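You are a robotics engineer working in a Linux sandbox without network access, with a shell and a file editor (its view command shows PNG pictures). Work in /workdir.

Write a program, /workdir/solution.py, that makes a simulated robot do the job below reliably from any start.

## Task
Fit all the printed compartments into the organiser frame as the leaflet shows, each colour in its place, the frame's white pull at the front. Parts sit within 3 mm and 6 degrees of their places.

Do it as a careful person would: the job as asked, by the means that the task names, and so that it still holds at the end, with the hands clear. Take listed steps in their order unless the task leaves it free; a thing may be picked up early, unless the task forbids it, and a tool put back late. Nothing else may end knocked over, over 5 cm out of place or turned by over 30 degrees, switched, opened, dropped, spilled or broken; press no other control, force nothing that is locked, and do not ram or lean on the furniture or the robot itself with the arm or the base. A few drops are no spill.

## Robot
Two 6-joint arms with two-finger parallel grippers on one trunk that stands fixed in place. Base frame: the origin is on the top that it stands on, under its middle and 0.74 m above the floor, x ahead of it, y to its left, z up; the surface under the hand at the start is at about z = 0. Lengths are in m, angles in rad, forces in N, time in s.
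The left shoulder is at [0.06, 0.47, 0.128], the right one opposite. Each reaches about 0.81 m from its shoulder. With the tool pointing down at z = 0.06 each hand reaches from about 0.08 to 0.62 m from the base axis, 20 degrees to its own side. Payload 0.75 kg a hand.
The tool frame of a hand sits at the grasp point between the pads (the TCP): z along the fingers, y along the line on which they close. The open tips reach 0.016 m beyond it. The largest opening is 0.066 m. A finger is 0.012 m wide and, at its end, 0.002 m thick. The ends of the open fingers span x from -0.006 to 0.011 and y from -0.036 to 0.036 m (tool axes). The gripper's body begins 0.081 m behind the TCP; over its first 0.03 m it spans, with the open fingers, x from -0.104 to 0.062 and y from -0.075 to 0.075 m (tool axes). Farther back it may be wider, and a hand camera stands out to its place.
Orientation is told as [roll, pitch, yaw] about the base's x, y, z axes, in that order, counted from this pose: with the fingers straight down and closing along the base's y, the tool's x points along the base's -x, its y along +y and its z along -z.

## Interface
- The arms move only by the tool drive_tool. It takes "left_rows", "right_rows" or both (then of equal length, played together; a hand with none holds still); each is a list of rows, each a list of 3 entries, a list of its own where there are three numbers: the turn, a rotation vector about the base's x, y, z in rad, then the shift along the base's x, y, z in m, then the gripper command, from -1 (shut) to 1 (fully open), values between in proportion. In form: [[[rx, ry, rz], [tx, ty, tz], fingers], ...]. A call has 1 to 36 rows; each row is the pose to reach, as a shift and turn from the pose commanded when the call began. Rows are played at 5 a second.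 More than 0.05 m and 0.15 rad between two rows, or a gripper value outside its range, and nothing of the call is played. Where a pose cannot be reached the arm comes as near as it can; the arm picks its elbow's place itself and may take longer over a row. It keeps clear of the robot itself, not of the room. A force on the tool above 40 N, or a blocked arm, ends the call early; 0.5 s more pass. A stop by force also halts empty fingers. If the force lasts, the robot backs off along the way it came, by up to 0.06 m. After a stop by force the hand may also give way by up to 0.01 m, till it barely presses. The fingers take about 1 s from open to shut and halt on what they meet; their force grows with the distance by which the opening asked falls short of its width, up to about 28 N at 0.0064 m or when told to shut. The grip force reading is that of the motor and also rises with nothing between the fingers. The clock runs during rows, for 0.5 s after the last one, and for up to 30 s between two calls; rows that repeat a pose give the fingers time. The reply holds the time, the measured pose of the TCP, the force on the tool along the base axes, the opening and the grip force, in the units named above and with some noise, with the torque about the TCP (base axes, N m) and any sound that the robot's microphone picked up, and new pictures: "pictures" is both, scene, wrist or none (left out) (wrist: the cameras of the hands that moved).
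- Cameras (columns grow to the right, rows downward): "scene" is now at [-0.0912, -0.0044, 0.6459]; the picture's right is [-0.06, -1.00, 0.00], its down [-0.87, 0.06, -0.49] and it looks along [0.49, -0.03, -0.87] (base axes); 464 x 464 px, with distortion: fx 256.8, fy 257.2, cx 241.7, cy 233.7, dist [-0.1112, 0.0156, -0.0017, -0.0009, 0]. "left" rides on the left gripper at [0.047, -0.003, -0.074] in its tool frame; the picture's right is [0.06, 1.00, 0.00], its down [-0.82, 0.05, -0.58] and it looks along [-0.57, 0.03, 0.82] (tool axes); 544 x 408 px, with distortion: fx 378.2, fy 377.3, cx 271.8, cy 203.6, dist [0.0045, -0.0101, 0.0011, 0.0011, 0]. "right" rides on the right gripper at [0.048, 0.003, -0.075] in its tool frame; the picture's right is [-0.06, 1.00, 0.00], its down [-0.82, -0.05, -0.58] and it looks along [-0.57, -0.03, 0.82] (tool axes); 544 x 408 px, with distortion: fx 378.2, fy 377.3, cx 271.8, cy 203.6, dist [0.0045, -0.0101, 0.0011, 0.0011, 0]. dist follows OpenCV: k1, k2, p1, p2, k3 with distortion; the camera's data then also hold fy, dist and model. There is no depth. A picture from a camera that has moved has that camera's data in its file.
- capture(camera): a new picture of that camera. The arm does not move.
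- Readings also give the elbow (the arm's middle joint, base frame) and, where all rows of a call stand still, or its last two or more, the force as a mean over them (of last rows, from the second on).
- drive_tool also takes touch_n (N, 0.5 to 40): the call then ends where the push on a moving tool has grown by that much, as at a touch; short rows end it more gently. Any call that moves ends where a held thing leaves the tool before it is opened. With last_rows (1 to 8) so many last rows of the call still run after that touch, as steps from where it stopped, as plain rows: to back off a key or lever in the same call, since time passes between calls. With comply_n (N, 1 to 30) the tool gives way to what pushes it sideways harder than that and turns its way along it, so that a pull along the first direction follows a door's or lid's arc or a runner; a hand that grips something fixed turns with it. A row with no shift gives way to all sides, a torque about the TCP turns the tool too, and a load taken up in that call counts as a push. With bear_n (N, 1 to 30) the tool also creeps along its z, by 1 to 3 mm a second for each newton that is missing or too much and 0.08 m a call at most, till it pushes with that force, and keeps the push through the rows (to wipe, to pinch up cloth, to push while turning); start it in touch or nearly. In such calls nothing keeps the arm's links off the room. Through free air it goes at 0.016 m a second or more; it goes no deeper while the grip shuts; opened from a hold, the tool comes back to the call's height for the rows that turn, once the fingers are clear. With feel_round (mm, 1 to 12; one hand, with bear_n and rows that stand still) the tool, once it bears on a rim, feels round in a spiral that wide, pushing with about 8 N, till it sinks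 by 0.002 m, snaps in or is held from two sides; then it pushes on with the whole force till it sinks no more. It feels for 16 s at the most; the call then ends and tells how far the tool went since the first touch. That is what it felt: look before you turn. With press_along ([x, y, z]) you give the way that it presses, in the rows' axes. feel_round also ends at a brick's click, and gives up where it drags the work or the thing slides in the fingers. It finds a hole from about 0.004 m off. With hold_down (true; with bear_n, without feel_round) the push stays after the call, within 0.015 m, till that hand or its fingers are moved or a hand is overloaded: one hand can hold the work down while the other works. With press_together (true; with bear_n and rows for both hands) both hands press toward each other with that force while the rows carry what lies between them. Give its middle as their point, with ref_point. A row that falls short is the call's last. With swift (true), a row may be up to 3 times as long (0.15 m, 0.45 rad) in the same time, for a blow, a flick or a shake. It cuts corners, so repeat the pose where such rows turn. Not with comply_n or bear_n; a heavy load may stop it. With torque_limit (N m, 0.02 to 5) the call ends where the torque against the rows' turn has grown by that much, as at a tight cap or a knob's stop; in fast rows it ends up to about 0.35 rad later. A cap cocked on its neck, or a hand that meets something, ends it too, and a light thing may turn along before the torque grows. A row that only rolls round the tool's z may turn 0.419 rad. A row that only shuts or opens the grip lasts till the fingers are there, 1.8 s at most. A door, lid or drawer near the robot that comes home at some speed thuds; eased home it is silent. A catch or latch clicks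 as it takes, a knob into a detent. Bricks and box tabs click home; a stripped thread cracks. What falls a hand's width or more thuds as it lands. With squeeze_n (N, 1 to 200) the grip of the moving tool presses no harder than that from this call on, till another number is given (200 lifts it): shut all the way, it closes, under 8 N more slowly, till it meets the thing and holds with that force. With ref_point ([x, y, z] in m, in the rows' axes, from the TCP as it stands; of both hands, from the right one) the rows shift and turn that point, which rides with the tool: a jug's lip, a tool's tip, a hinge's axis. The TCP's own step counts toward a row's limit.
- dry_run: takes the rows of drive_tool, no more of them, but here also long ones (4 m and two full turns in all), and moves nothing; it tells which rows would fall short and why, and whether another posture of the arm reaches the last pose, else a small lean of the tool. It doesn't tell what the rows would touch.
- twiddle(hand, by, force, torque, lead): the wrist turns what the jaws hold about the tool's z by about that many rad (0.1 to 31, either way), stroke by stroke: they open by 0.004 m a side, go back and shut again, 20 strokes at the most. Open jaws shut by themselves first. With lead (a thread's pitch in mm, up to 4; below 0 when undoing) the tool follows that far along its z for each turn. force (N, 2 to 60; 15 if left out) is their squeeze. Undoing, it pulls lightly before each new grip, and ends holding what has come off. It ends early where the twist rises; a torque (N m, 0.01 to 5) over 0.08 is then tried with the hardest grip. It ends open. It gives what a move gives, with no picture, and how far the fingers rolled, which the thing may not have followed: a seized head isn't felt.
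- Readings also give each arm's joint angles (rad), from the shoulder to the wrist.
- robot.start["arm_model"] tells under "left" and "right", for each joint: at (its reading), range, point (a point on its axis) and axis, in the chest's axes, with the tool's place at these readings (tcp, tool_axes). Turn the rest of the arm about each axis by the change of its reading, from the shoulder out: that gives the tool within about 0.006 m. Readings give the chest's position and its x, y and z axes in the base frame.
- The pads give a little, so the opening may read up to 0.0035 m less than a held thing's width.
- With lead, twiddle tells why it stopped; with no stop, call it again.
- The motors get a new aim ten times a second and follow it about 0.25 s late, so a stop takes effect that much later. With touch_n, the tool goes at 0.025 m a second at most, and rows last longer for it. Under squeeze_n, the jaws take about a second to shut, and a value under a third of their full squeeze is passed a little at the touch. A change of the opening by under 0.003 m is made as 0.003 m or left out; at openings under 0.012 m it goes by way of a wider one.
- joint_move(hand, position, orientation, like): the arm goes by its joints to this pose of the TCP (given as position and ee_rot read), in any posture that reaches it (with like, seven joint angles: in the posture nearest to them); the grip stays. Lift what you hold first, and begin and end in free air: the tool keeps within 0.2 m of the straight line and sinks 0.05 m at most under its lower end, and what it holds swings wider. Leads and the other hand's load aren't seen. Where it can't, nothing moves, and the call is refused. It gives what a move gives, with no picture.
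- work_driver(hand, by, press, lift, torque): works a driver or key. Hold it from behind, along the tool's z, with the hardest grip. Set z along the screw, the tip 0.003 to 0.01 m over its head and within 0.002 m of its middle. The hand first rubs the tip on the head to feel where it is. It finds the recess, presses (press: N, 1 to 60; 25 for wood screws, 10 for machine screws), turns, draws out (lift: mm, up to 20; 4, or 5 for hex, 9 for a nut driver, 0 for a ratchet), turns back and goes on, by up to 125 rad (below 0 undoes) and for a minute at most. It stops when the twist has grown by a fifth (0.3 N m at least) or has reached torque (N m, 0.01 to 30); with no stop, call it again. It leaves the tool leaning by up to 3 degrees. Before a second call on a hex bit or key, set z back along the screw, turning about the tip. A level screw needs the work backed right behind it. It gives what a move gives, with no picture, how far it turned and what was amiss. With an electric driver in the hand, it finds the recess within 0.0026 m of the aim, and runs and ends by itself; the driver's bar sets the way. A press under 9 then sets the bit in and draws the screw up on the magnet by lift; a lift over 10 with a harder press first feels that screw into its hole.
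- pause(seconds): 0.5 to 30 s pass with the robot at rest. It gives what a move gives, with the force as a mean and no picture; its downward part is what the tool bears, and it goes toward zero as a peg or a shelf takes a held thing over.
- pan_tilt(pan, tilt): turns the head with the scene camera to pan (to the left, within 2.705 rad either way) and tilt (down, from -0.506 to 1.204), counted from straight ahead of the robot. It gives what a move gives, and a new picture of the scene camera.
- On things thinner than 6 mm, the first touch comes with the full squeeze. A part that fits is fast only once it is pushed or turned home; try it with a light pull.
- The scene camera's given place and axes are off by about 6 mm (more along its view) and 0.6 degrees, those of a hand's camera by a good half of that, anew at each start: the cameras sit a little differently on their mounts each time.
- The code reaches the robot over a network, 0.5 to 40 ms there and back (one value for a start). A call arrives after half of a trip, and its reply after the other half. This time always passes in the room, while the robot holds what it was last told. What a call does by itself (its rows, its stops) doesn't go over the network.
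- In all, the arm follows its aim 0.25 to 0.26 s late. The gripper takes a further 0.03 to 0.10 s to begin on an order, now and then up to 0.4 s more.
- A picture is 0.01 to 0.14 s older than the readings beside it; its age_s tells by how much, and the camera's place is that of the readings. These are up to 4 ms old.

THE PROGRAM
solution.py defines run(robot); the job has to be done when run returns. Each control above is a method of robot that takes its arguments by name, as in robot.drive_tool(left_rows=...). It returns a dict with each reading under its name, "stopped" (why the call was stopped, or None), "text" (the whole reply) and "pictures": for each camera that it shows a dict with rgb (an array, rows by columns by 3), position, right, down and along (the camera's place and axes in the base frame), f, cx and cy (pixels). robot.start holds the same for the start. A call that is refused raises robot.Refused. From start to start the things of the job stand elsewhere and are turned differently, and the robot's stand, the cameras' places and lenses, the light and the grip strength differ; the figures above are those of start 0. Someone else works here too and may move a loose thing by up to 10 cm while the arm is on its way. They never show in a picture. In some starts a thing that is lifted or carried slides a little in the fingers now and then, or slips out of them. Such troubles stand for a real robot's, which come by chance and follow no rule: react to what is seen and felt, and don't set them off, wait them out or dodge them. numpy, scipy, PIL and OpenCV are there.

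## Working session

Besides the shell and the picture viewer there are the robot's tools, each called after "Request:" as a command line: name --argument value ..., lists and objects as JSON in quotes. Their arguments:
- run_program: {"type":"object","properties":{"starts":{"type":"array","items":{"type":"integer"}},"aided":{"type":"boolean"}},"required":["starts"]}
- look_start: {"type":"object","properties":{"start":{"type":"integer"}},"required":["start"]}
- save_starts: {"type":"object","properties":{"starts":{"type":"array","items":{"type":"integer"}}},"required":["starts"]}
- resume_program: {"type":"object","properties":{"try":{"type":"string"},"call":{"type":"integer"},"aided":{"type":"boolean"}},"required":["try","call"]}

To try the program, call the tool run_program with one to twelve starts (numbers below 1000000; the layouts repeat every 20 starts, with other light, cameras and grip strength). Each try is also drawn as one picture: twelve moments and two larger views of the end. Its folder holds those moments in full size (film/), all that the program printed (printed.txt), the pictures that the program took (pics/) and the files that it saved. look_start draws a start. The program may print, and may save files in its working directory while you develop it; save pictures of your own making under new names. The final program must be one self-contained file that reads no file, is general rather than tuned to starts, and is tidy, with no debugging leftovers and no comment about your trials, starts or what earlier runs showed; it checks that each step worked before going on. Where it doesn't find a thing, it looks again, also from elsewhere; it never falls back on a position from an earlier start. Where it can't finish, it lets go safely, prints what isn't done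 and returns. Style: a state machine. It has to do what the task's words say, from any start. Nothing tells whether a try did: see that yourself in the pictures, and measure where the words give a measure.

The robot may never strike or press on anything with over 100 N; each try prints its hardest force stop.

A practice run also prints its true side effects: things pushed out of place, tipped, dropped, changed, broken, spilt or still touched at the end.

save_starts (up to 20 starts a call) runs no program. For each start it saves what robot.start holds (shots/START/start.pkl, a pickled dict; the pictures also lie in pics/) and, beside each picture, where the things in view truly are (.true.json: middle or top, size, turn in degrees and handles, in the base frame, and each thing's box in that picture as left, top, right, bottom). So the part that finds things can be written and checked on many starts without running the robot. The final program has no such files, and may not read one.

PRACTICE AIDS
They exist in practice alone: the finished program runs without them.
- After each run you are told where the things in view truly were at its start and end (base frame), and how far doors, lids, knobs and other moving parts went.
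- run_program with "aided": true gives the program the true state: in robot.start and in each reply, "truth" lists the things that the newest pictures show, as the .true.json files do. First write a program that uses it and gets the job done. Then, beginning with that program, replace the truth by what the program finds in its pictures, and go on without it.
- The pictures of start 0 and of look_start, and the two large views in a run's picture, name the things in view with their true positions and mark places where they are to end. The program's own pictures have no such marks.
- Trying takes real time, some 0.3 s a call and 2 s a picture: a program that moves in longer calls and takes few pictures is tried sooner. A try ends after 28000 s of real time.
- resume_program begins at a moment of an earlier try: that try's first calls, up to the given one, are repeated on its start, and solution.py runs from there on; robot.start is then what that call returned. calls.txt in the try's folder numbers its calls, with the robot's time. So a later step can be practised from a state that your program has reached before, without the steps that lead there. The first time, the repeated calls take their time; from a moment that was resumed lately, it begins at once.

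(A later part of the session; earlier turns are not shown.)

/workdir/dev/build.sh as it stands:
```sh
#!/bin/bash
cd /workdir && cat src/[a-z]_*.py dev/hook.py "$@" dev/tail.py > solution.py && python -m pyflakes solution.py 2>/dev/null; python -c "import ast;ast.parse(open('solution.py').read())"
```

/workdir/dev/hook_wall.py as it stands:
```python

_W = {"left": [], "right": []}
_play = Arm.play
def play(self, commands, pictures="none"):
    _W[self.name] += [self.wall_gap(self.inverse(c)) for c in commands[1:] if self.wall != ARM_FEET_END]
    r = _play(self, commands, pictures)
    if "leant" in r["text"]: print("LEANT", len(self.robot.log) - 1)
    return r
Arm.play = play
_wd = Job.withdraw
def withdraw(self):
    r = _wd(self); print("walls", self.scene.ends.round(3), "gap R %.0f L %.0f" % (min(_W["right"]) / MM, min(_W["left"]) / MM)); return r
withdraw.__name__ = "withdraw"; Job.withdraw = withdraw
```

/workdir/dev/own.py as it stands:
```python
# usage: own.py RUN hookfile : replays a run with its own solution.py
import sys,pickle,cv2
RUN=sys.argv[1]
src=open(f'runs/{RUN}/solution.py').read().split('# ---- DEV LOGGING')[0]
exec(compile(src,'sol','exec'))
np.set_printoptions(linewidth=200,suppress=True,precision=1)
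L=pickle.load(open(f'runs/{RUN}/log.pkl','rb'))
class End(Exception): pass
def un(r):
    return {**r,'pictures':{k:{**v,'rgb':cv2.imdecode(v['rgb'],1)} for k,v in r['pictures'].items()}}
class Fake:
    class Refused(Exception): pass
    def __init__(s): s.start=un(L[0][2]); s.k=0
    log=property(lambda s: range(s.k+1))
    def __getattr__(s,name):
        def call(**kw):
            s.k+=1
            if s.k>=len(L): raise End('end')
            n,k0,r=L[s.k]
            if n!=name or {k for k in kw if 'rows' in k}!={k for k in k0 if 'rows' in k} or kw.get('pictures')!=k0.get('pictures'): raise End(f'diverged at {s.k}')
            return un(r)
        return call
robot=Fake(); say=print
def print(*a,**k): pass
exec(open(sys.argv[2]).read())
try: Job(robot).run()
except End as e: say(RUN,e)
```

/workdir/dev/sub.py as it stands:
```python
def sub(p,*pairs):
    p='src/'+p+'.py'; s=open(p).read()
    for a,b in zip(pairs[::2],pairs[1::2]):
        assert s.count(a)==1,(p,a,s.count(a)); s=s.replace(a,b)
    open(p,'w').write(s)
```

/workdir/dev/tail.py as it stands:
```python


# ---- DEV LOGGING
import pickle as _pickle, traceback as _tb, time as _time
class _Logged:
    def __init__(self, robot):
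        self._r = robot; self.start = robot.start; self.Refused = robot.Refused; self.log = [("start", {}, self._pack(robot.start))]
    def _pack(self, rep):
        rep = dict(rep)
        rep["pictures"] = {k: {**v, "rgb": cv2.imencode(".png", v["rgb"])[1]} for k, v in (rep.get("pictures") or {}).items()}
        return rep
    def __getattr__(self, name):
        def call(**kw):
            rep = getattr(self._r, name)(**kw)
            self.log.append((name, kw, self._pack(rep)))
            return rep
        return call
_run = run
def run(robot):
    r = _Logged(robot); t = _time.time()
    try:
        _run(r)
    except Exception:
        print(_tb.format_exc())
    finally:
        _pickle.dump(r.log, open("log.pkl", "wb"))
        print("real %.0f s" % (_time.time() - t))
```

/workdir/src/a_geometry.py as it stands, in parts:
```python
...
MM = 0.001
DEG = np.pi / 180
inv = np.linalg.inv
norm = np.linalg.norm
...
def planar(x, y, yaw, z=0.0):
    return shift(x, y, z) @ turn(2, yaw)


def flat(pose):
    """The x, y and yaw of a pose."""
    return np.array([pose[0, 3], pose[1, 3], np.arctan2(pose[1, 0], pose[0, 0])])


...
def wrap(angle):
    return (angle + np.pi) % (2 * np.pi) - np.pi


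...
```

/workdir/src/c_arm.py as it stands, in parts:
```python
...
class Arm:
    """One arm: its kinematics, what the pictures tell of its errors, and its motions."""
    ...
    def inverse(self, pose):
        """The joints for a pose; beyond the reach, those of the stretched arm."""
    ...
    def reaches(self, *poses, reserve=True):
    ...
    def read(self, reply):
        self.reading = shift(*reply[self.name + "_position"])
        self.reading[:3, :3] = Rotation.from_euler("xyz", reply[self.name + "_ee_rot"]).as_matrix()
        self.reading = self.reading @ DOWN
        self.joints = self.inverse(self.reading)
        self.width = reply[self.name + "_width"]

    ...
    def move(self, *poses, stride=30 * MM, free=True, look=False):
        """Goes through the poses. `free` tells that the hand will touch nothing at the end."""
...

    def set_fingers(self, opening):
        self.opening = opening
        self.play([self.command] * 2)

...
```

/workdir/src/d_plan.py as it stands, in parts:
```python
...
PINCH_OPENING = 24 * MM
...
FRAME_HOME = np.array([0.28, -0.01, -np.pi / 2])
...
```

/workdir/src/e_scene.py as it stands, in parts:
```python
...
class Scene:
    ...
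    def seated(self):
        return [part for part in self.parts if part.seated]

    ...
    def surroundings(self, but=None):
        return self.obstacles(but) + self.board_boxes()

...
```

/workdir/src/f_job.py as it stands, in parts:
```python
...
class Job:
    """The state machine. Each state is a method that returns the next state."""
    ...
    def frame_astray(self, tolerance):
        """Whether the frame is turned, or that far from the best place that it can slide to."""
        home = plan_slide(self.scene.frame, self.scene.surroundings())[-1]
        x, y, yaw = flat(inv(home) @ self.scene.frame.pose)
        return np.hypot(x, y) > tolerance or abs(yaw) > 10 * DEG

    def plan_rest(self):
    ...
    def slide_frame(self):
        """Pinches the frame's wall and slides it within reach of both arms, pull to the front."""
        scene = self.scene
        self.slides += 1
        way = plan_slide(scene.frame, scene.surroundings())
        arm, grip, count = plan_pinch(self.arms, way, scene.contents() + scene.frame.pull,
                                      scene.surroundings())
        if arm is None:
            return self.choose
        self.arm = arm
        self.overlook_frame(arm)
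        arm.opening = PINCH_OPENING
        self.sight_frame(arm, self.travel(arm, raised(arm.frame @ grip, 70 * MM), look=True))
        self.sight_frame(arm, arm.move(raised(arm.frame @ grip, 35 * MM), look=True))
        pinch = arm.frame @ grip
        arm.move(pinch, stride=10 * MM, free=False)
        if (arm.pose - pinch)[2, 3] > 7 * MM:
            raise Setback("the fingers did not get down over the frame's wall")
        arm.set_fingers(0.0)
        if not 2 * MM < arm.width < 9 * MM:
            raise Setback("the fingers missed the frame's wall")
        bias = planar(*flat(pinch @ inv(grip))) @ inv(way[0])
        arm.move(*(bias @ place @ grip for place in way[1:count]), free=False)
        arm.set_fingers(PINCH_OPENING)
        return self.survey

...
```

View /workdir/dev/a.png

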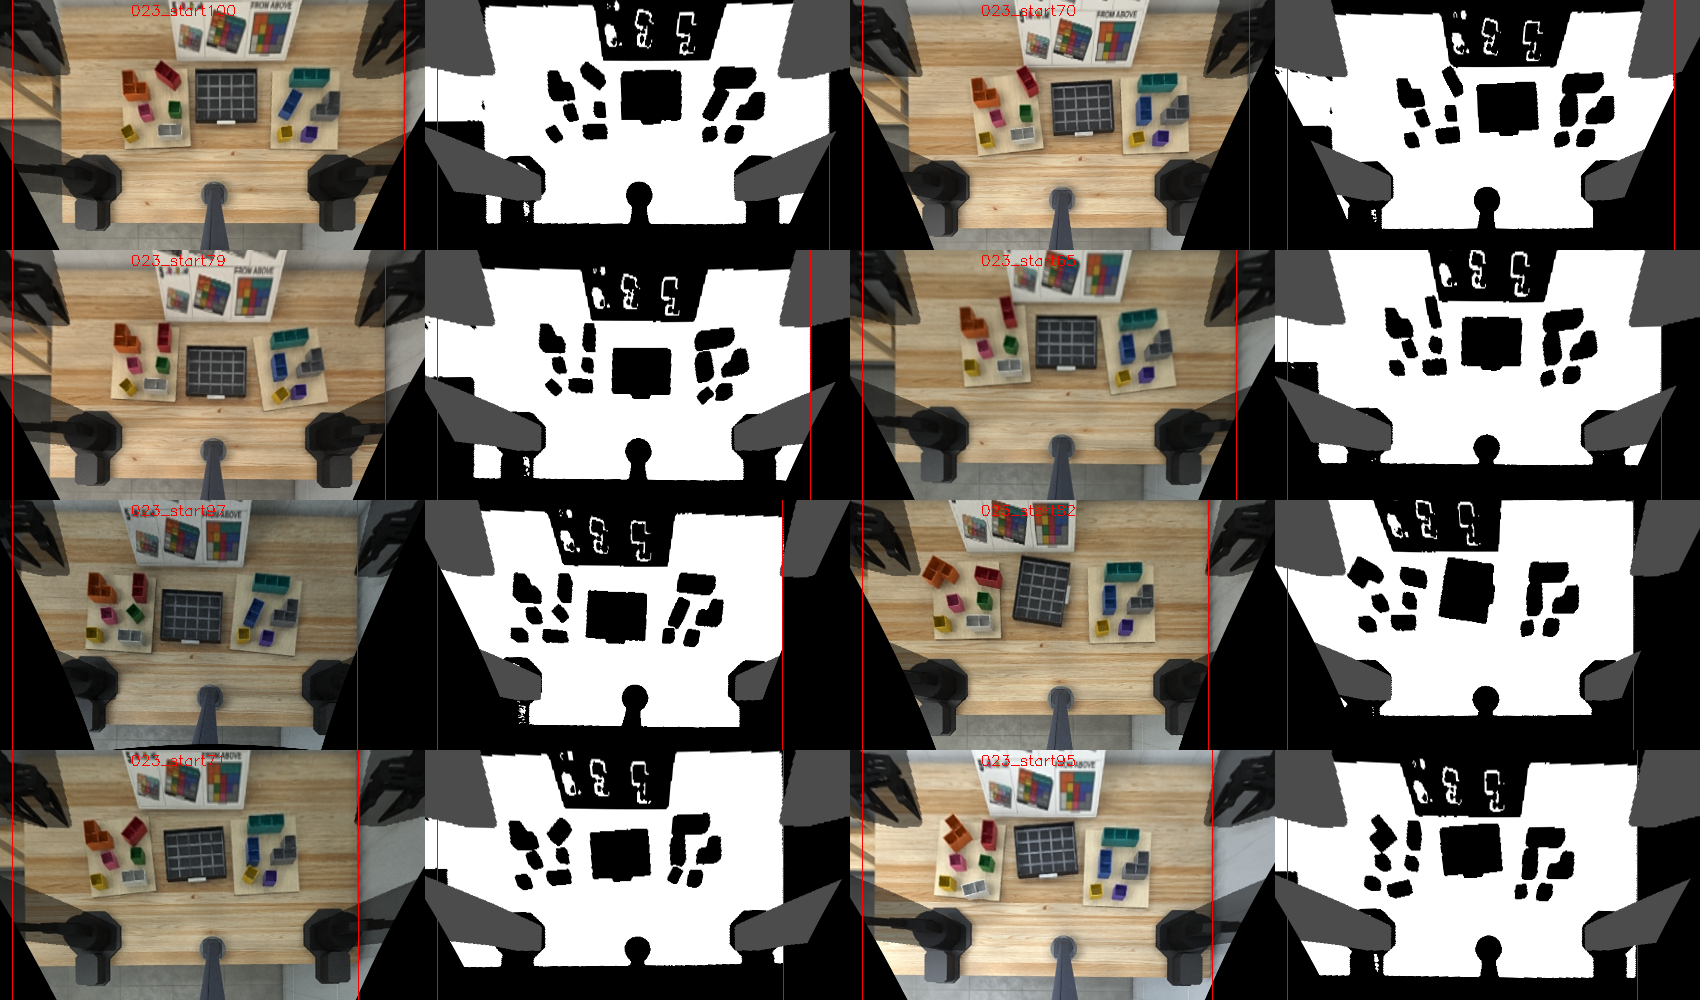

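```bash
cd /workdir && cat dev/hook_drop.py; dev/build.sh dev/hook_wall.py dev/hook_drop.py
```

```text
_carry = Job.carry
def carry(self):
    arm, part = self.arm, self.part
    rng = np.random.default_rng(int(abs(self.robot.start["left_position"][0]) * 1e5) + 31 * self.scene.parts.index(part))
    if not hasattr(part, "dropped") and rng.random() < DROP_P:
        part.dropped = True
        part.pose = self.scene.frame.pose @ part.slot
        goal = self.over_slot(shift(z=CARRY_LEVEL - FRAME_FLOOR)); up = self.lifted(arm)[-1]
        way = list(arm.between(arm.solve(up), arm.solve(goal), 20)); k = rng.integers(6, 20)
        arm.move(up, arm.forward(way[k] + arm.estimate[:6]))
        arm.set_fingers(50 * MM)
        self.held = None
        raise Setback(f"@{len(self.robot.log)-1} DROP {part.colour} {k}")
    return _carry(self)
Job.carry = carry
DROP_P = 0.5
```

Request:
run_program --starts '[101,102,112,115,117,111,110,104]'

```text
start 101: the program ran to its end; ended at 544 s after 202 calls; force stops 0; side effects: none; picture: runs/024_start101/film.png
truly, at the start (base frame, m): organiser frame middle [0.367, 0.076, 0.014], turned -92.0 degrees; corner compartment middle [0.458, 0.426, 0.028], turned 3.0 degrees; long compartment middle [0.494, -0.235, 0.028], turned -93.0 degrees; square compartment middle [0.289, -0.139, 0.028], turned -85.0 degrees; double compartment middle [0.474, 0.284, 0.028], turned -87.0 degrees; double compartment middle [0.392, -0.175, 0.028], turned -3.0 degrees; double compartment middle [0.284, 0.296, 0.028], turned 3.0 degrees; square compartment middle [0.357, 0.281, 0.028], turned 180.0 degrees; square compartment middle [0.275, -0.244, 0.028], turned 30.0 degrees; corner compartment middle [0.386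, -0.291, 0.028], turned -93.0 degrees; square compartment middle [0.277, 0.435, 0.028], turned -83.0 degrees; square compartment middle [0.357, 0.389, 0.028], turned -77.0 degrees; parts board middle [0.389, -0.23, 0.005], turned -93.0 degrees; parts board middle [0.386, 0.36, 0.005], turned -87.0 degrees; leaflet middle [0.673, 0.082, 0.133], turned -90.0 degrees
truly, at the end (base frame, m): organiser frame middle [0.286, 0.042, 0.014], turned -91.0 degrees; corner compartment middle [0.338, 0.109, 0.027], turned -91.0 degrees; long compartment middle [0.359, -0.004, 0.027], turned -91.0 degrees; square compartment middle [0.225, 0.088, 0.027], turned -90.0 degrees; double compartment middle [0.292, 0.042, 0.027], turned -91.0 degrees; double compartment middle [0.313, -0.026, 0.027], turned 90.0 degrees; double compartment middle [0.247, 0.132, 0.027], turned 89.0 degrees; square compartment middle [0.27, 0.087, 0.027], turned 180.0 degrees; square compartment middle [0.269, -0.002, 0.027], turned 89.0 degrees; corner compartment middle [0.245, -0.025, 0.027], turned -90.0 degrees; square compartment middle [0.314, 0.086, 0.027], turned -180.0 degrees; square compartment middle [0.224, 0.043, 0.027], turned -90.0 degrees; parts board middle [0.386, 0.36, 0.005], turned -87.0 degrees; parts board middle [0.389, -0.23, 0.005], turned -93.0 degrees
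carry: @38 DROP orange 10
appr 42 orange direct tilt 8
carry: @72 DROP red 7
carry: @127 DROP white 15
appr 131 white direct tilt 41
carry: @170 DROP grey 19
appr 177 grey rescue2 tilt 1
ins 3 3 3 3 2 3 2 2 2 3 2
walls [-0.584  0.8  ] gap R 25 L 194
All compartments are fitted.
real 852 s

start 102: the program ran to its end; ended at 604 s after 228 calls; force stops 0; side effects: none; picture: runs/024_start102/film.png
truly, at the start (base frame, m): organiser frame middle [0.419, 0.067, 0.014], turned -9.0 degrees; corner compartment middle [0.468, 0.45, 0.028], turned -119.0 degrees; long compartment middle [0.482, -0.236, 0.028], turned -89.0 degrees; square compartment middle [0.27, -0.157, 0.028], turned -81.0 degrees; double compartment middle [0.461, 0.27, 0.028], turned 169.0 degrees; double compartment middle [0.376, -0.184, 0.028], turned 1.0 degrees; double compartment middle [0.288, 0.304, 0.028], turned 1.0 degrees; square compartment middle [0.371, 0.285, 0.028], turned -95.0 degrees; square compartment middle [0.272, -0.247, 0.028], turned -94.0 degrees; corner compartment middle [0.378, -0.301, 0.028], turned -89.0 degrees; square compartment middle [0.285, 0.444, 0.028], turned -85.0 degrees; square compartment middle [0.363, 0.395, 0.028], turned -79.0 degrees; parts board middle [0.377, -0.239, 0.005], turned -89.0 degrees; parts board middle [0.392, 0.366, 0.005], turned -89.0 degrees; leaflet middle [0.682, 0.157, 0.133], turned -90.0 degrees
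truly, at the end (base frame, m): organiser frame middle [0.267, 0.018, 0.014], turned -90.0 degrees; corner compartment middle [0.318, 0.086, 0.027], turned -90.0 degrees; long compartment middle [0.341, -0.027, 0.027], turned -90.0 degrees; square compartment middle [0.206, 0.062, 0.027], turned -90.0 degrees; double compartment middle [0.272, 0.018, 0.027], turned 90.0 degrees; double compartment middle [0.297, -0.05, 0.027], turned 90.0 degrees; double compartment middle [0.227, 0.108, 0.027], turned -90.0 degrees; square compartment middle [0.25, 0.062, 0.027], turned -179.0 degrees; square compartment middle [0.251, -0.027, 0.027], turned -180.0 degrees; corner compartment middle [0.228, -0.049, 0.027], turned -90.0 degrees; square compartment middle [0.296, 0.063, 0.027], turned -180.0 degrees; square compartment middle [0.206, 0.017, 0.027], turned -89.0 degrees; parts board middle [0.392, 0.366, 0.005], turned -89.0 degrees; parts board middle [0.377, -0.239, 0.005], turned -89.0 degrees
carry: @25 DROP teal 11
appr 29 teal direct tilt 8
carry: @104 DROP purple 10
carry: @127 DROP green 9
carry: @149 DROP white 18
appr 156 white direct tilt 24
carry: @173 DROP pink 12
carry: @196 DROP yellow 16
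ins 5 5 3 5 2 2 3 3 2 3 5
walls [-0.604  0.8  ] gap R 34 L 220
All compartments are fitted.
real 911 s

start 112: the program ran to its end; ended at 668 s after 227 calls; force stops 0; side effects: none; picture: runs/024_start112/film.png
truly, at the start (base frame, m): organiser frame middle [0.411, 0.087, 0.014], turned -91.0 degrees; corner compartment middle [0.484, 0.439, 0.028], turned 1.0 degrees; long compartment middle [0.477, -0.2, 0.028], turned -89.0 degrees; square compartment middle [0.266, -0.118, 0.028], turned -81.0 degrees; double compartment middle [0.484, 0.319, 0.028], turned -161.0 degrees; double compartment middle [0.371, -0.146, 0.028], turned 1.0 degrees; double compartment middle [0.306, 0.296, 0.028], turned 18.0 degrees; square compartment middle [0.389, 0.295, 0.028], turned -95.0 degrees; square compartment middle [0.267, -0.208, 0.028], turned -94.0 degrees; corner compartment middle [0.373, -0.263, 0.028], turned -89.0 degrees; square compartment middle [0.289, 0.424, 0.028], turned 95.0 degrees; square compartment middle [0.381, 0.405, 0.028], turned -79.0 degrees; parts board middle [0.372, -0.201, 0.005], turned -89.0 degrees; leaflet middle [0.67, 0.01, 0.133], turned -88.0 degrees; parts board middle [0.41, 0.375, 0.005], turned -89.0 degrees
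truly, at the end (base frame, m): organiser frame middle [0.292, 0.064, 0.014], turned -87.0 degrees; corner compartment middle [0.34, 0.134, 0.027], turned -87.0 degrees; long compartment middle [0.368, 0.023, 0.027], turned -87.0 degrees; square compartment middle [0.228, 0.107, 0.027], turned -88.0 degrees; double compartment middle [0.299, 0.065, 0.027], turned 93.0 degrees; double compartment middle [0.324, -0.001, 0.027], turned 93.0 degrees; double compartment middle [0.248, 0.153, 0.027], turned 93.0 degrees; square compartment middle [0.274, 0.109, 0.027], turned -177.0 degrees; square compartment middle [0.278, 0.019, 0.027], turned -87.0 degrees; corner compartment middle [0.256, -0.005, 0.027], turned -87.0 degrees; square compartment middle [0.318, 0.111, 0.027], turned 3.0 degrees; square compartment middle [0.231, 0.062, 0.027], turned -87.0 degrees; parts board middle [0.41, 0.375, 0.005], turned -89.0 degrees; parts board middle [0.372, -0.201, 0.005], turned -89.0 degrees
carry: @24 DROP teal 10
appr 28 teal direct tilt 7
carry: @33 the right arm stopped: stopped in row 6 (right hand): the he
appr 38 teal direct tilt 6
grip: @40 the teal part is not where it was
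carry: @62 DROP orange 10
appr 66 orange rescue44 tilt 179
appr 81 orange direct tilt 9
carry: @126 DROP yellow 8
appr 133 yellow direct tilt 7
carry: @183 DROP pink 14
appr 187 pink direct tilt 23
carry: @218 DROP grey 19
appr 225 grey seated tilt 0
ins 3 3 3 3 2 2 2 2 2 3
walls [-0.58  0.8 ] gap R 29 L 212
All compartments are fitted.
real 996 s

start 115: the program ran to its end; ended at 778 s after 273 calls; force stops 0; side effects: none; picture: runs/024_start115/film.png
truly, at the start (base frame, m): organiser frame middle [0.381, 0.071, 0.014], turned -85.0 degrees; corner compartment middle [0.436, 0.42, 0.028], turned 130.0 degrees; long compartment middle [0.428, -0.211, 0.028], turned -92.0 degrees; square compartment middle [0.22, -0.12, 0.028], turned -84.0 degrees; double compartment middle [0.429, 0.287, 0.028], turned -95.0 degrees; double compartment middle [0.325, -0.153, 0.028], turned -2.0 degrees; double compartment middle [0.223, 0.335, 0.028], turned -164.0 degrees; square compartment middle [0.323, 0.296, 0.028], turned -101.0 degrees; square compartment middle [0.218, -0.21, 0.028], turned -97.0 degrees; corner compartment middle [0.321, -0.27, 0.028], turned -92.0 degrees; square compartment middle [0.245, 0.445, 0.028], turned -3.0 degrees; square compartment middle [0.325, 0.406, 0.028], turned -85.0 degrees; parts board middle [0.323, -0.208, 0.005], turned -92.0 degrees; parts board middle [0.351, 0.374, 0.005], turned -95.0 degrees; leaflet middle [0.625, 0.085, 0.133], turned -90.0 degrees
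truly, at the end (base frame, m): organiser frame middle [0.25, 0.053, 0.014], turned -92.0 degrees; corner compartment middle [0.303, 0.119, 0.027], turned -92.0 degrees; long compartment middle [0.323, 0.006, 0.027], turned -92.0 degrees; square compartment middle [0.19, 0.1, 0.027], turned -92.0 degrees; double compartment middle [0.256, 0.053, 0.027], turned -92.0 degrees; double compartment middle [0.277, -0.015, 0.027], turned 88.0 degrees; double compartment middle [0.214, 0.145, 0.027], turned -92.0 degrees; square compartment middle [0.235, 0.099, 0.027], turned 178.0 degrees; square compartment middle [0.233, 0.009, 0.027], turned -92.0 degrees; corner compartment middle [0.209, -0.013, 0.027], turned -92.0 degrees; square compartment middle [0.279, 0.097, 0.027], turned 178.0 degrees; square compartment middle [0.189, 0.055, 0.027], turned -92.0 degrees; parts board middle [0.351, 0.374, 0.005], turned -95.0 degrees; parts board middle [0.323, -0.208, 0.005], turned -92.0 degrees
carry: @23 DROP teal 13
appr 45 teal direct tilt 12
carry: @64 DROP orange 9
appr 68 orange direct tilt 8
carry: @87 DROP blue 13
appr 91 blue direct tilt 23
carry: @109 DROP red 19
appr 113 red seated tilt 1
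carry: @119 DROP yellow 14
carry: @142 DROP purple 11
appr 146 purple direct tilt 38
carry: @174 DROP white 18
appr 181 white direct tilt 19
carry: @199 DROP pink 6
carry: @220 DROP yellow 19
appr 224 yellow rescue2 tilt 1
carry: @256 DROP grey 7
ins 3 2 2 2 2 2 2 3 3 3
walls [-0.596  0.8  ] gap R 31 L 169
All compartments are fitted.
real 1191 s

start 117: the program ran to its end; ended at 727 s after 258 calls; force stops 0; side effects: none; picture: runs/024_start117/film.png
truly, at the start (base frame, m): organiser frame middle [0.315, 0.076, 0.014], turned -92.0 degrees; corner compartment middle [0.413, 0.414, 0.028], turned -3.0 degrees; long compartment middle [0.442, -0.228, 0.028], turned -95.0 degrees; square compartment middle [0.24, -0.124, 0.028], turned -87.0 degrees; double compartment middle [0.415, 0.272, 0.028], turned -93.0 degrees; double compartment middle [0.327, -0.163, 0.028], turned -24.0 degrees; double compartment middle [0.227, 0.302, 0.028], turned -3.0 degrees; square compartment middle [0.318, 0.288, 0.028], turned -45.0 degrees; square compartment middle [0.232, -0.214, 0.028], turned -100.0 degrees; corner compartment middle [0.331, -0.28, 0.028], turned -95.0 degrees; square compartment middle [0.234, 0.442, 0.028], turned -89.0 degrees; square compartment middle [0.308, 0.388, 0.028], turned -83.0 degrees; parts board middle [0.337, -0.218, 0.005], turned -95.0 degrees; parts board middle [0.335, 0.356, 0.005], turned -93.0 degrees; leaflet middle [0.625, 0.085, 0.133], turned -90.0 degrees
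truly, at the end (base frame, m): organiser frame middle [0.272, 0.055, 0.014], turned -88.0 degrees; corner compartment middle [0.321, 0.124, 0.027], turned -88.0 degrees; long compartment middle [0.346, 0.012, 0.027], turned -88.0 degrees; square compartment middle [0.209, 0.098, 0.027], turned -89.0 degrees; double compartment middle [0.278, 0.055, 0.027], turned 92.0 degrees; double compartment middle [0.303, -0.011, 0.027], turned -88.0 degrees; double compartment middle [0.229, 0.144, 0.027], turned 92.0 degrees; square compartment middle [0.254, 0.1, 0.027], turned -89.0 degrees; square compartment middle [0.257, 0.01, 0.027], turned -88.0 degrees; corner compartment middle [0.234, -0.013, 0.027], turned -88.0 degrees; square compartment middle [0.299, 0.101, 0.027], turned -178.0 degrees; square compartment middle [0.21, 0.053, 0.027], turned -88.0 degrees; parts board middle [0.335, 0.356, 0.005], turned -93.0 degrees; parts board middle [0.337, -0.218, 0.005], turned -95.0 degrees
slide_frame: @10 the frame is not where it was
carry: @28 DROP teal 7
carry: @50 DROP orange 9
appr 54 orange direct tilt 11
carry: @84 DROP red 6
appr 88 red direct tilt 13
carry: @106 DROP yellow 12
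appr 110 yellow direct tilt 14
carry: @127 DROP purple 18
appr 131 purple rescue2 tilt 5
carry: @164 DROP green 12
appr 168 green rescue44 tilt 180
carry: @199 DROP white 14
carry: @242 DROP grey 16
appr 246 grey direct tilt 24
ins 2 2 3 2 2 4 3 2 2 2 2
walls [-0.624  0.8  ] gap R 35 L 165
All compartments are fitted.
real 1126 s

start 111: the program ran to its end; ended at 645 s after 251 calls; force stops 0; side effects: none; picture: runs/024_start111/film.png
truly, at the start (base frame, m): organiser frame middle [0.373, 0.063, 0.014], turned -87.0 degrees; corner compartment middle [0.448, 0.434, 0.028], turned 5.0 degrees; long compartment middle [0.482, -0.209, 0.028], turned -87.0 degrees; square compartment middle [0.286, -0.149, 0.028], turned 149.0 degrees; double compartment middle [0.457, 0.296, 0.028], turned 50.0 degrees; double compartment middle [0.374, -0.159, 0.028], turned 3.0 degrees; double compartment middle [0.28, 0.296, 0.028], turned 5.0 degrees; square compartment middle [0.364, 0.283, 0.028], turned -91.0 degrees; square compartment middle [0.272, -0.223, 0.028], turned -92.0 degrees; corner compartment middle [0.38, -0.275, 0.028], turned -87.0 degrees; square compartment middle [0.267, 0.435, 0.028], turned -81.0 degrees; square compartment middle [0.348, 0.392, 0.028], turned -75.0 degrees; parts board middle [0.377, -0.213, 0.005], turned -87.0 degrees; parts board middle [0.379, 0.365, 0.005], turned -85.0 degrees; leaflet middle [0.667, 0.078, 0.133], turned -91.0 degrees
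truly, at the end (base frame, m): organiser frame middle [0.239, 0.044, 0.014], turned -85.0 degrees; corner compartment middle [0.282, 0.116, 0.027], turned -85.0 degrees; long compartment middle [0.316, 0.006, 0.027], turned -84.0 degrees; square compartment middle [0.173, 0.083, 0.027], turned 95.0 degrees; double compartment middle [0.244, 0.045, 0.027], turned -85.0 degrees; double compartment middle [0.273, -0.021, 0.027], turned 95.0 degrees; double compartment middle [0.191, 0.13, 0.027], turned 95.0 degrees; square compartment middle [0.218, 0.087, 0.027], turned -84.0 degrees; square compartment middle [0.226, -0.002, 0.027], turned -84.0 degrees; corner compartment middle [0.206, -0.027, 0.027], turned -84.0 degrees; square compartment middle [0.262, 0.092, 0.027], turned -174.0 degrees; square compartment middle [0.177, 0.038, 0.027], turned -85.0 degrees; parts board middle [0.379, 0.365, 0.005], turned -85.0 degrees; parts board middle [0.377, -0.213, 0.005], turned -87.0 degrees
carry: @24 DROP teal 15
appr 28 teal direct tilt 9
carry: @47 DROP orange 15
carry: @115 DROP purple 10
slide_frame: @171 the right arm stopped: out of reach
slide_frame: @180 the right arm stopped: out of reach
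slide_frame: @189 the right arm stopped: out of reach
carry: @199 DROP yellow 9
appr 203 yellow rescue2 tilt 5
carry: @234 DROP grey 12
ins 2 2 4 2 3 3 2 2 3 3 3
walls [-0.592  0.8  ] gap R 28 L 183
All compartments are fitted.
real 963 s

start 110: the program ran to its end; ended at 512 s after 190 calls; force stops 0; side effects: none; picture: runs/024_start110/film.png
truly, at the start (base frame, m): organiser frame middle [0.355, -0.081, 0.014], turned -87.0 degrees; corner compartment middle [0.411, 0.286, 0.028], turned 6.0 degrees; long compartment middle [0.443, -0.362, 0.028], turned -88.0 degrees; square compartment middle [0.23, -0.284, 0.028], turned -80.0 degrees; double compartment middle [0.45, 0.128, 0.028], turned -60.0 degrees; double compartment middle [0.336, -0.311, 0.028], turned 2.0 degrees; double compartment middle [0.245, 0.145, 0.028], turned 6.0 degrees; square compartment middle [0.33, 0.134, 0.028], turned -90.0 degrees; square compartment middle [0.233, -0.374, 0.028], turned -93.0 degrees; corner compartment middle [0.34, -0.428, 0.028], turned -88.0 degrees; square compartment middle [0.23, 0.284, 0.028], turned -80.0 degrees; square compartment middle [0.312, 0.243, 0.028], turned -74.0 degrees; parts board middle [0.343, 0.216, 0.005], turned -84.0 degrees; parts board middle [0.338, -0.366, 0.005], turned -88.0 degrees; leaflet middle [0.625, -0.065, 0.133], turned -90.0 degrees
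truly, at the end (base frame, m): organiser frame middle [0.287, -0.065, 0.014], turned -90.0 degrees; corner compartment middle [0.339, 0.003, 0.027], turned -90.0 degrees; long compartment middle [0.361, -0.109, 0.027], turned -90.0 degrees; square compartment middle [0.226, -0.02, 0.027], turned -89.0 degrees; double compartment middle [0.294, -0.065, 0.027], turned -90.0 degrees; double compartment middle [0.317, -0.132, 0.027], turned 90.0 degrees; double compartment middle [0.248, 0.025, 0.027], turned 90.0 degrees; square compartment middle [0.271, -0.021, 0.027], turned -90.0 degrees; square compartment middle [0.271, -0.11, 0.027], turned -89.0 degrees; corner compartment middle [0.248, -0.133, 0.027], turned -89.0 degrees; square compartment middle [0.315, -0.02, 0.027], turned -90.0 degrees; square compartment middle [0.226, -0.066, 0.027], turned -90.0 degrees; parts board middle [0.338, -0.366, 0.005], turned -88.0 degrees; parts board middle [0.343, 0.216, 0.005], turned -84.0 degrees
carry: @49 DROP blue 9
appr 53 blue direct tilt 14
carry: @73 DROP red 12
carry: @128 DROP white 16
carry: @150 DROP pink 8
ins 2 3 2 3 4 2 2 2 2 3 2
walls [-0.72  0.8 ] gap R 97 L 173
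All compartments are fitted.
real 814 s

start 104: the program ran to its end; ended at 774 s after 266 calls; force stops 0; side effects: none; picture: runs/024_start104/film.png
truly, at the start (base frame, m): organiser frame middle [0.345, 0.041, 0.014], turned -94.0 degrees; corner compartment middle [0.426, 0.376, 0.028], turned -2.0 degrees; long compartment middle [0.444, -0.238, 0.028], turned -79.0 degrees; square compartment middle [0.222, -0.193, 0.028], turned -71.0 degrees; double compartment middle [0.431, 0.234, 0.028], turned -92.0 degrees; double compartment middle [0.331, -0.203, 0.028], turned 11.0 degrees; double compartment middle [0.242, 0.261, 0.028], turned -2.0 degrees; square compartment middle [0.324, 0.238, 0.028], turned -98.0 degrees; square compartment middle [0.238, -0.282, 0.028], turned -84.0 degrees; corner compartment middle [0.335, -0.356, 0.028], turned 102.0 degrees; square compartment middle [0.23, 0.405, 0.028], turned -27.0 degrees; square compartment middle [0.336, 0.334, 0.028], turned 10.0 degrees; parts board middle [0.349, 0.317, 0.005], turned -92.0 degrees; parts board middle [0.341, -0.257, 0.005], turned -79.0 degrees; leaflet middle [0.627, 0.031, 0.133], turned -89.0 degrees
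truly, at the end (base frame, m): organiser frame middle [0.268, -0.008, 0.014], turned -84.0 degrees; corner compartment middle [0.311, 0.065, 0.027], turned -84.0 degrees; long compartment middle [0.345, -0.044, 0.027], turned -84.0 degrees; square compartment middle [0.202, 0.031, 0.027], turned 6.0 degrees; double compartment middle [0.273, -0.007, 0.027], turned -84.0 degrees; double compartment middle [0.304, -0.072, 0.027], turned 96.0 degrees; double compartment middle [0.22, 0.078, 0.027], turned -84.0 degrees; square compartment middle [0.247, 0.035, 0.027], turned 7.0 degrees; square compartment middle [0.257, -0.054, 0.027], turned -84.0 degrees; corner compartment middle [0.236, -0.079, 0.027], turned -83.0 degrees; square compartment middle [0.291, 0.04, 0.027], turned -84.0 degrees; square compartment middle [0.207, -0.014, 0.027], turned 6.0 degrees; parts board middle [0.349, 0.317, 0.005], turned -92.0 degrees; parts board middle [0.341, -0.257, 0.005], turned -79.0 degrees
carry: @38 DROP orange 10
carry: @112 DROP green 6
grip: @117 the green part is not where it was
appr 121 green direct tilt 18
carry: @137 DROP white 15
carry: @146 the white part has shifted in the fingers
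doubt 155 ['green']
appr 156 green rescue2 tilt 5
carry: @214 DROP yellow 10
appr 218 yellow rescue2 tilt 1
carry: @249 DROP grey 15
appr 253 grey direct tilt 24
ins 3 2 2 3 2 3 2 2 2 2 3 3
walls [-0.64  0.8 ] gap R 47 L 184
All compartments are fitted.
real 1162 s
```

```bash
cd /workdir && cat > dev/hook_sl.py <<'EOF'
import sys
_ps=plan_slide
def plan_slide(frame,obs):
    w=_ps(frame,obs); say(robot.k,sys._getframe(1).f_code.co_name,'frame',flat(frame.pose)/(MM,MM,DEG),'home',flat(w[-1])/(MM,MM,DEG),len(w)); return w
_pl=Arm.play
def play(a,c,pictures='none'):
    try: return _pl(a,c,pictures)
    except Setback:
        n,kw,r=L[robot.k]; rows=kw[a.name+'_rows']
        say('  STOP',robot.k,sys._getframe(2).f_code.co_name,len(rows),[l for l in r['text'].split('\n') if 'reach' in l],np.round(a.joints,2).tolist(),np.round(a.inverse(c[-1]),2).tolist()); raise
Arm.play=play
EOF
timeout 560 python dev/own.py 024_start111 dev/hook_sl.py | awk '$1>=100 || /STOP/' | cut -c1-420
```

```text
107 frame_astray frame [233.6  49.1 -90.5] home [275.  45. -90.] 10
117 frame_astray frame [233.5  48.9 -90.7] home [275.  45. -90.] 10
130 frame_astray frame [233.5  48.9 -90.7] home [275.  45. -90.] 10
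142 frame_astray frame [233.5  48.9 -90.7] home [275.  45. -90.] 10
152 frame_astray frame [233.5  48.9 -90.7] home [275.  45. -90.] 10
163 frame_astray frame [233.5  48.9 -90.7] home [275.  45. -90.] 10
163 slide_frame frame [233.5  48.9 -90.7] home [275.  45. -90.] 10
  STOP 171 slide_frame 2 ["right hand out of reach, approached as far as the arm can: row 1 (row 1: the arm can't take that pose from this posture; short by 0.0 m and 0.052 rad)"] [1.16, 0.38, 1.71, 0.04, 1.04, 1.02] [1.13, 0.37, 1.71, 0.04, 1.04, 1.05]
173 frame_astray frame [248.6  46.2 -85.6] home [275.  45. -90.] 8
173 slide_frame frame [248.6  46.2 -85.6] home [275.  45. -90.] 8
  STOP 180 slide_frame 2 ["right hand out of reach, approached as far as the arm can: row 1 (row 1: the arm can't take that pose from this posture; short by 0.0 m and 0.07 rad)"] [1.15, 0.39, 1.7, 0.03, 1.04, 1.02] [1.17, 0.39, 1.71, 0.03, 1.03, 1.1]
182 frame_astray frame [251.8  47.5 -85.3] home [275.  45. -90.] 8
182 slide_frame frame [251.8  47.5 -85.3] home [275.  45. -90.] 8
  STOP 189 slide_frame 2 ["right hand out of reach, approached as far as the arm can: row 1 (row 1: the arm can't take that pose from this posture; short by 0.0 m and 0.052 rad)"] [1.14, 0.4, 1.68, 0.03, 1.06, 1.01] [1.14, 0.4, 1.69, 0.03, 1.04, 1.07]
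191 frame_astray frame [255.1  47.8 -84.6] home [275.  45. -90.] 7
214 frame_astray frame [255.   47.8 -84.6] home [275.  45. -90.] 7
226 frame_astray frame [255.   47.8 -84.6] home [275.  45. -90.] 7
236 frame_astray frame [255.1  47.2 -84.4] home [275.  45. -90.] 10
```

```bash
cd /workdir && (timeout 560 python dev/own.py 024_start111 dev/hook_sl.py | awk '$1<100' | cut -c1-420 > dev/o1.txt & timeout 560 python dev/own.py 024_start115 dev/hook_sl.py | cut -c1-420 > dev/o2.txt; wait); cat dev/o1.txt; echo; cat dev/o2.txt
```

```text
7 frame_astray frame [390.6  67.5 -86.5] home [280.  45. -90.] 24
7 slide_frame frame [390.6  67.5 -86.5] home [280.  45. -90.] 24
16 frame_astray frame [290.3  45.  -87. ] home [280.  45. -90.] 6
38 frame_astray frame [290.5  45.  -86.9] home [280.  45. -90.] 6
49 frame_astray frame [290.6  45.2 -86.8] home [225.  40. -90.] 11
49 slide_frame frame [290.6  45.2 -86.8] home [225.  40. -90.] 11
58 frame_astray frame [233.6  49.1 -90.5] home [240.  45. -90.] 4
70 frame_astray frame [233.6  49.1 -90.5] home [275.  45. -90.] 10
84 frame_astray frame [233.6  49.1 -90.5] home [275.  45. -90.] 10
95 frame_astray frame [233.6  49.1 -90.5] home [275.  45. -90.] 10

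7 frame_astray frame [389.4  75.2 -84.5] home [285.  55. -90.] 22
7 slide_frame frame [389.4  75.2 -84.5] home [285.  55. -90.] 22
16 frame_astray frame [302.2  59.  -82.1] home [285.  55. -90.] 10
25 frame_astray frame [302.2  59.  -82. ] home [280.  55. -90.] 11
25 slide_frame frame [302.2  59.  -82. ] home [280.  55. -90.] 11
34 frame_astray frame [295.9  49.5 -90.8] home [245.  55. -90.] 9
34 slide_frame frame [295.9  49.5 -90.8] home [245.  55. -90.] 9
43 frame_astray frame [256.   56.1 -91.1] home [250.  55. -90.] 10
56 frame_astray frame [256.   56.1 -91.1] home [280.  55. -90.] 8
66 frame_astray frame [256.2  56.  -91.1] home [250.  55. -90.] 14
78 frame_astray frame [256.2  56.  -91.1] home [280.  55. -90.] 8
101 frame_astray frame [256.3  56.1 -91.1] home [280.  55. -90.] 8
113 frame_astray frame [256.3  55.9 -91.1] home [280.  55. -90.] 8
121 frame_astray frame [256.3  55.7 -91.2] home [200.  55. -90.] 12
134 frame_astray frame [256.3  55.7 -91.2] home [280.  55. -90.] 8
155 frame_astray frame [256.2  55.8 -91.1] home [280.  55. -90.] 8
168 frame_astray frame [256.2  55.8 -91.1] home [280.  55. -90.] 8
193 frame_astray frame [256.5  55.1 -91.3] home [280.  55. -90.] 8
201 frame_astray frame [257.1  54.9 -91.6] home [280.  55. -90.] 8
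214 frame_astray frame [257.1  54.9 -91.6] home [280.  55. -90.] 8
234 frame_astray frame [257.1  55.  -91.6] home [280.  55. -90.] 8
248 frame_astray frame [257.1  55.  -91.6] home [280.  55. -90.] 8
258 frame_astray frame [257.1  54.9 -91.6] home [280.  55. -90.] 8
```

```bash
cd /workdir && grep -H "frame is not\|missed the frame" runs/*/printed.txt | sed 's/runs.//;s/.printed.txt//' | cut -c1-90 | awk '{print $1,$2}' | tr '\n' ';'; python - <<'EOF'
exec(open('dev/sub.py').read())
sub('f_job',
'''        """Whether the frame is turned, or that far from the best place that it can slide to."""
        home = plan_slide(self.scene.frame, self.scene.surroundings())[-1]
        x, y, yaw = flat(inv(home) @ self.scene.frame.pose)
        return np.hypot(x, y) > tolerance or abs(yaw) > 10 * DEG
''','''        """Whether the frame is turned, or that far from a better place that it can slide to."""
        now = flat(self.scene.frame.pose)
        best = flat(plan_slide(self.scene.frame, self.scene.surroundings())[-1])
        better = norm((best - FRAME_HOME)[:2]) < norm((now - FRAME_HOME)[:2])
        return better and norm((best - now)[:2]) > tolerance or abs(wrap(best - now)[2]) > 10 * DEG
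''',
'''        arm.move(*(bias @ place @ grip for place in way[1:count]), free=False)
        arm.set_fingers(PINCH_OPENING)
''','''        arm.drag(*(bias @ place @ grip for place in way[1:count]))
        arm.set_fingers(PINCH_OPENING)
''')
sub('c_arm',
'''    def set_fingers(self, opening):
''','''    def drag(self, *poses):
        """Pulls a thing along over the table, makes up for the soft joints' lag, and slackens."""
        self.move(*poses, free=False)
        beyond = planar(*flat(poses[-1] @ inv(self.pose))) @ poses[-1]
        if self.reaches(beyond, reserve=False):
            self.move(beyond, stride=10 * MM, free=False)
        self.move(self.pose, free=False)

    def set_fingers(self, opening):
''')
EOF
cat > dev/hook_mid.py <<'EOF'

_choose = Job.choose
_fa = Job.frame_astray
_H = FRAME_HOME.copy()
def choose(self):
    n = len(self.scene.seated()); seed = int(abs(self.robot.start["left_position"][0]) * 1e5)
    rng = np.random.default_rng(seed)
    if not hasattr(self, "shoved") and n >= rng.integers(3, 10):
        self.shoved = True
        FRAME_HOME[:] = flat(self.scene.frame.pose) + (rng.choice([-0.06, 0.09]), rng.uniform(-.03, .03), rng.uniform(-.3, .3))
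        print("SHOVE", n, FRAME_HOME / (MM, MM, DEG))
        try: return self.slide_frame()
        finally: FRAME_HOME[:] = _H
    return _choose(self)
choose.__name__ = "choose"; Job.choose = choose
_ps = plan_slide
_last = [None]
def plan_slide(frame, obs):
    w = _ps(frame, obs); f = np.round(flat(frame.pose) / (MM, MM, DEG)).astype(int)
    if _last[0] is None or np.abs(f - _last[0]).max() > 3: print("frame", *f, "home", *np.round(flat(w[-1]) / (MM, MM, DEG)).astype(int))
    _last[0] = f
    return w
EOF
dev/build.sh dev/hook_wall.py dev/hook_mid.py
```

```text
012_start4:choose: the;012_start4:choose: the;013_start9:61 insert:;013_start9:65 carry:;013_start9:68 carry:;013_start9:71 carry:;013_start9:74 carry:;013_start9:77 carry:;015_start39:carry: @36;015_start39:carry: @54;015_start39:carry: @73;015_start39:carry: @111;015_start39:carry: @130;015_start39:carry: @212;015_start39:carry: @230;015_start39:approach: @290;016_start1:carry: @167;016_start1:carry: @182;016_start1:carry: @200;016_start1:carry: @217;016_start1:carry: @236;016_start1:carry: @253;016_start1:carry: @270;016_start3:slide_frame: @10;016_start4:lower: @224;018_start1:slide_frame: @10;019_start50:lower: @65;019_start51:slide_frame: @9;020_start58:slide_frame: @20;020_start59:lower: @168;020_start59:lower: @188;020_start63:choose: @154;021_start50:slide_frame: @9;021_start50:insert: @108;022_start75:slide_frame: @10;022_start78:slide_frame: @10;022_start83:slide_frame: @12;024_start117:slide_frame: @10;
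```

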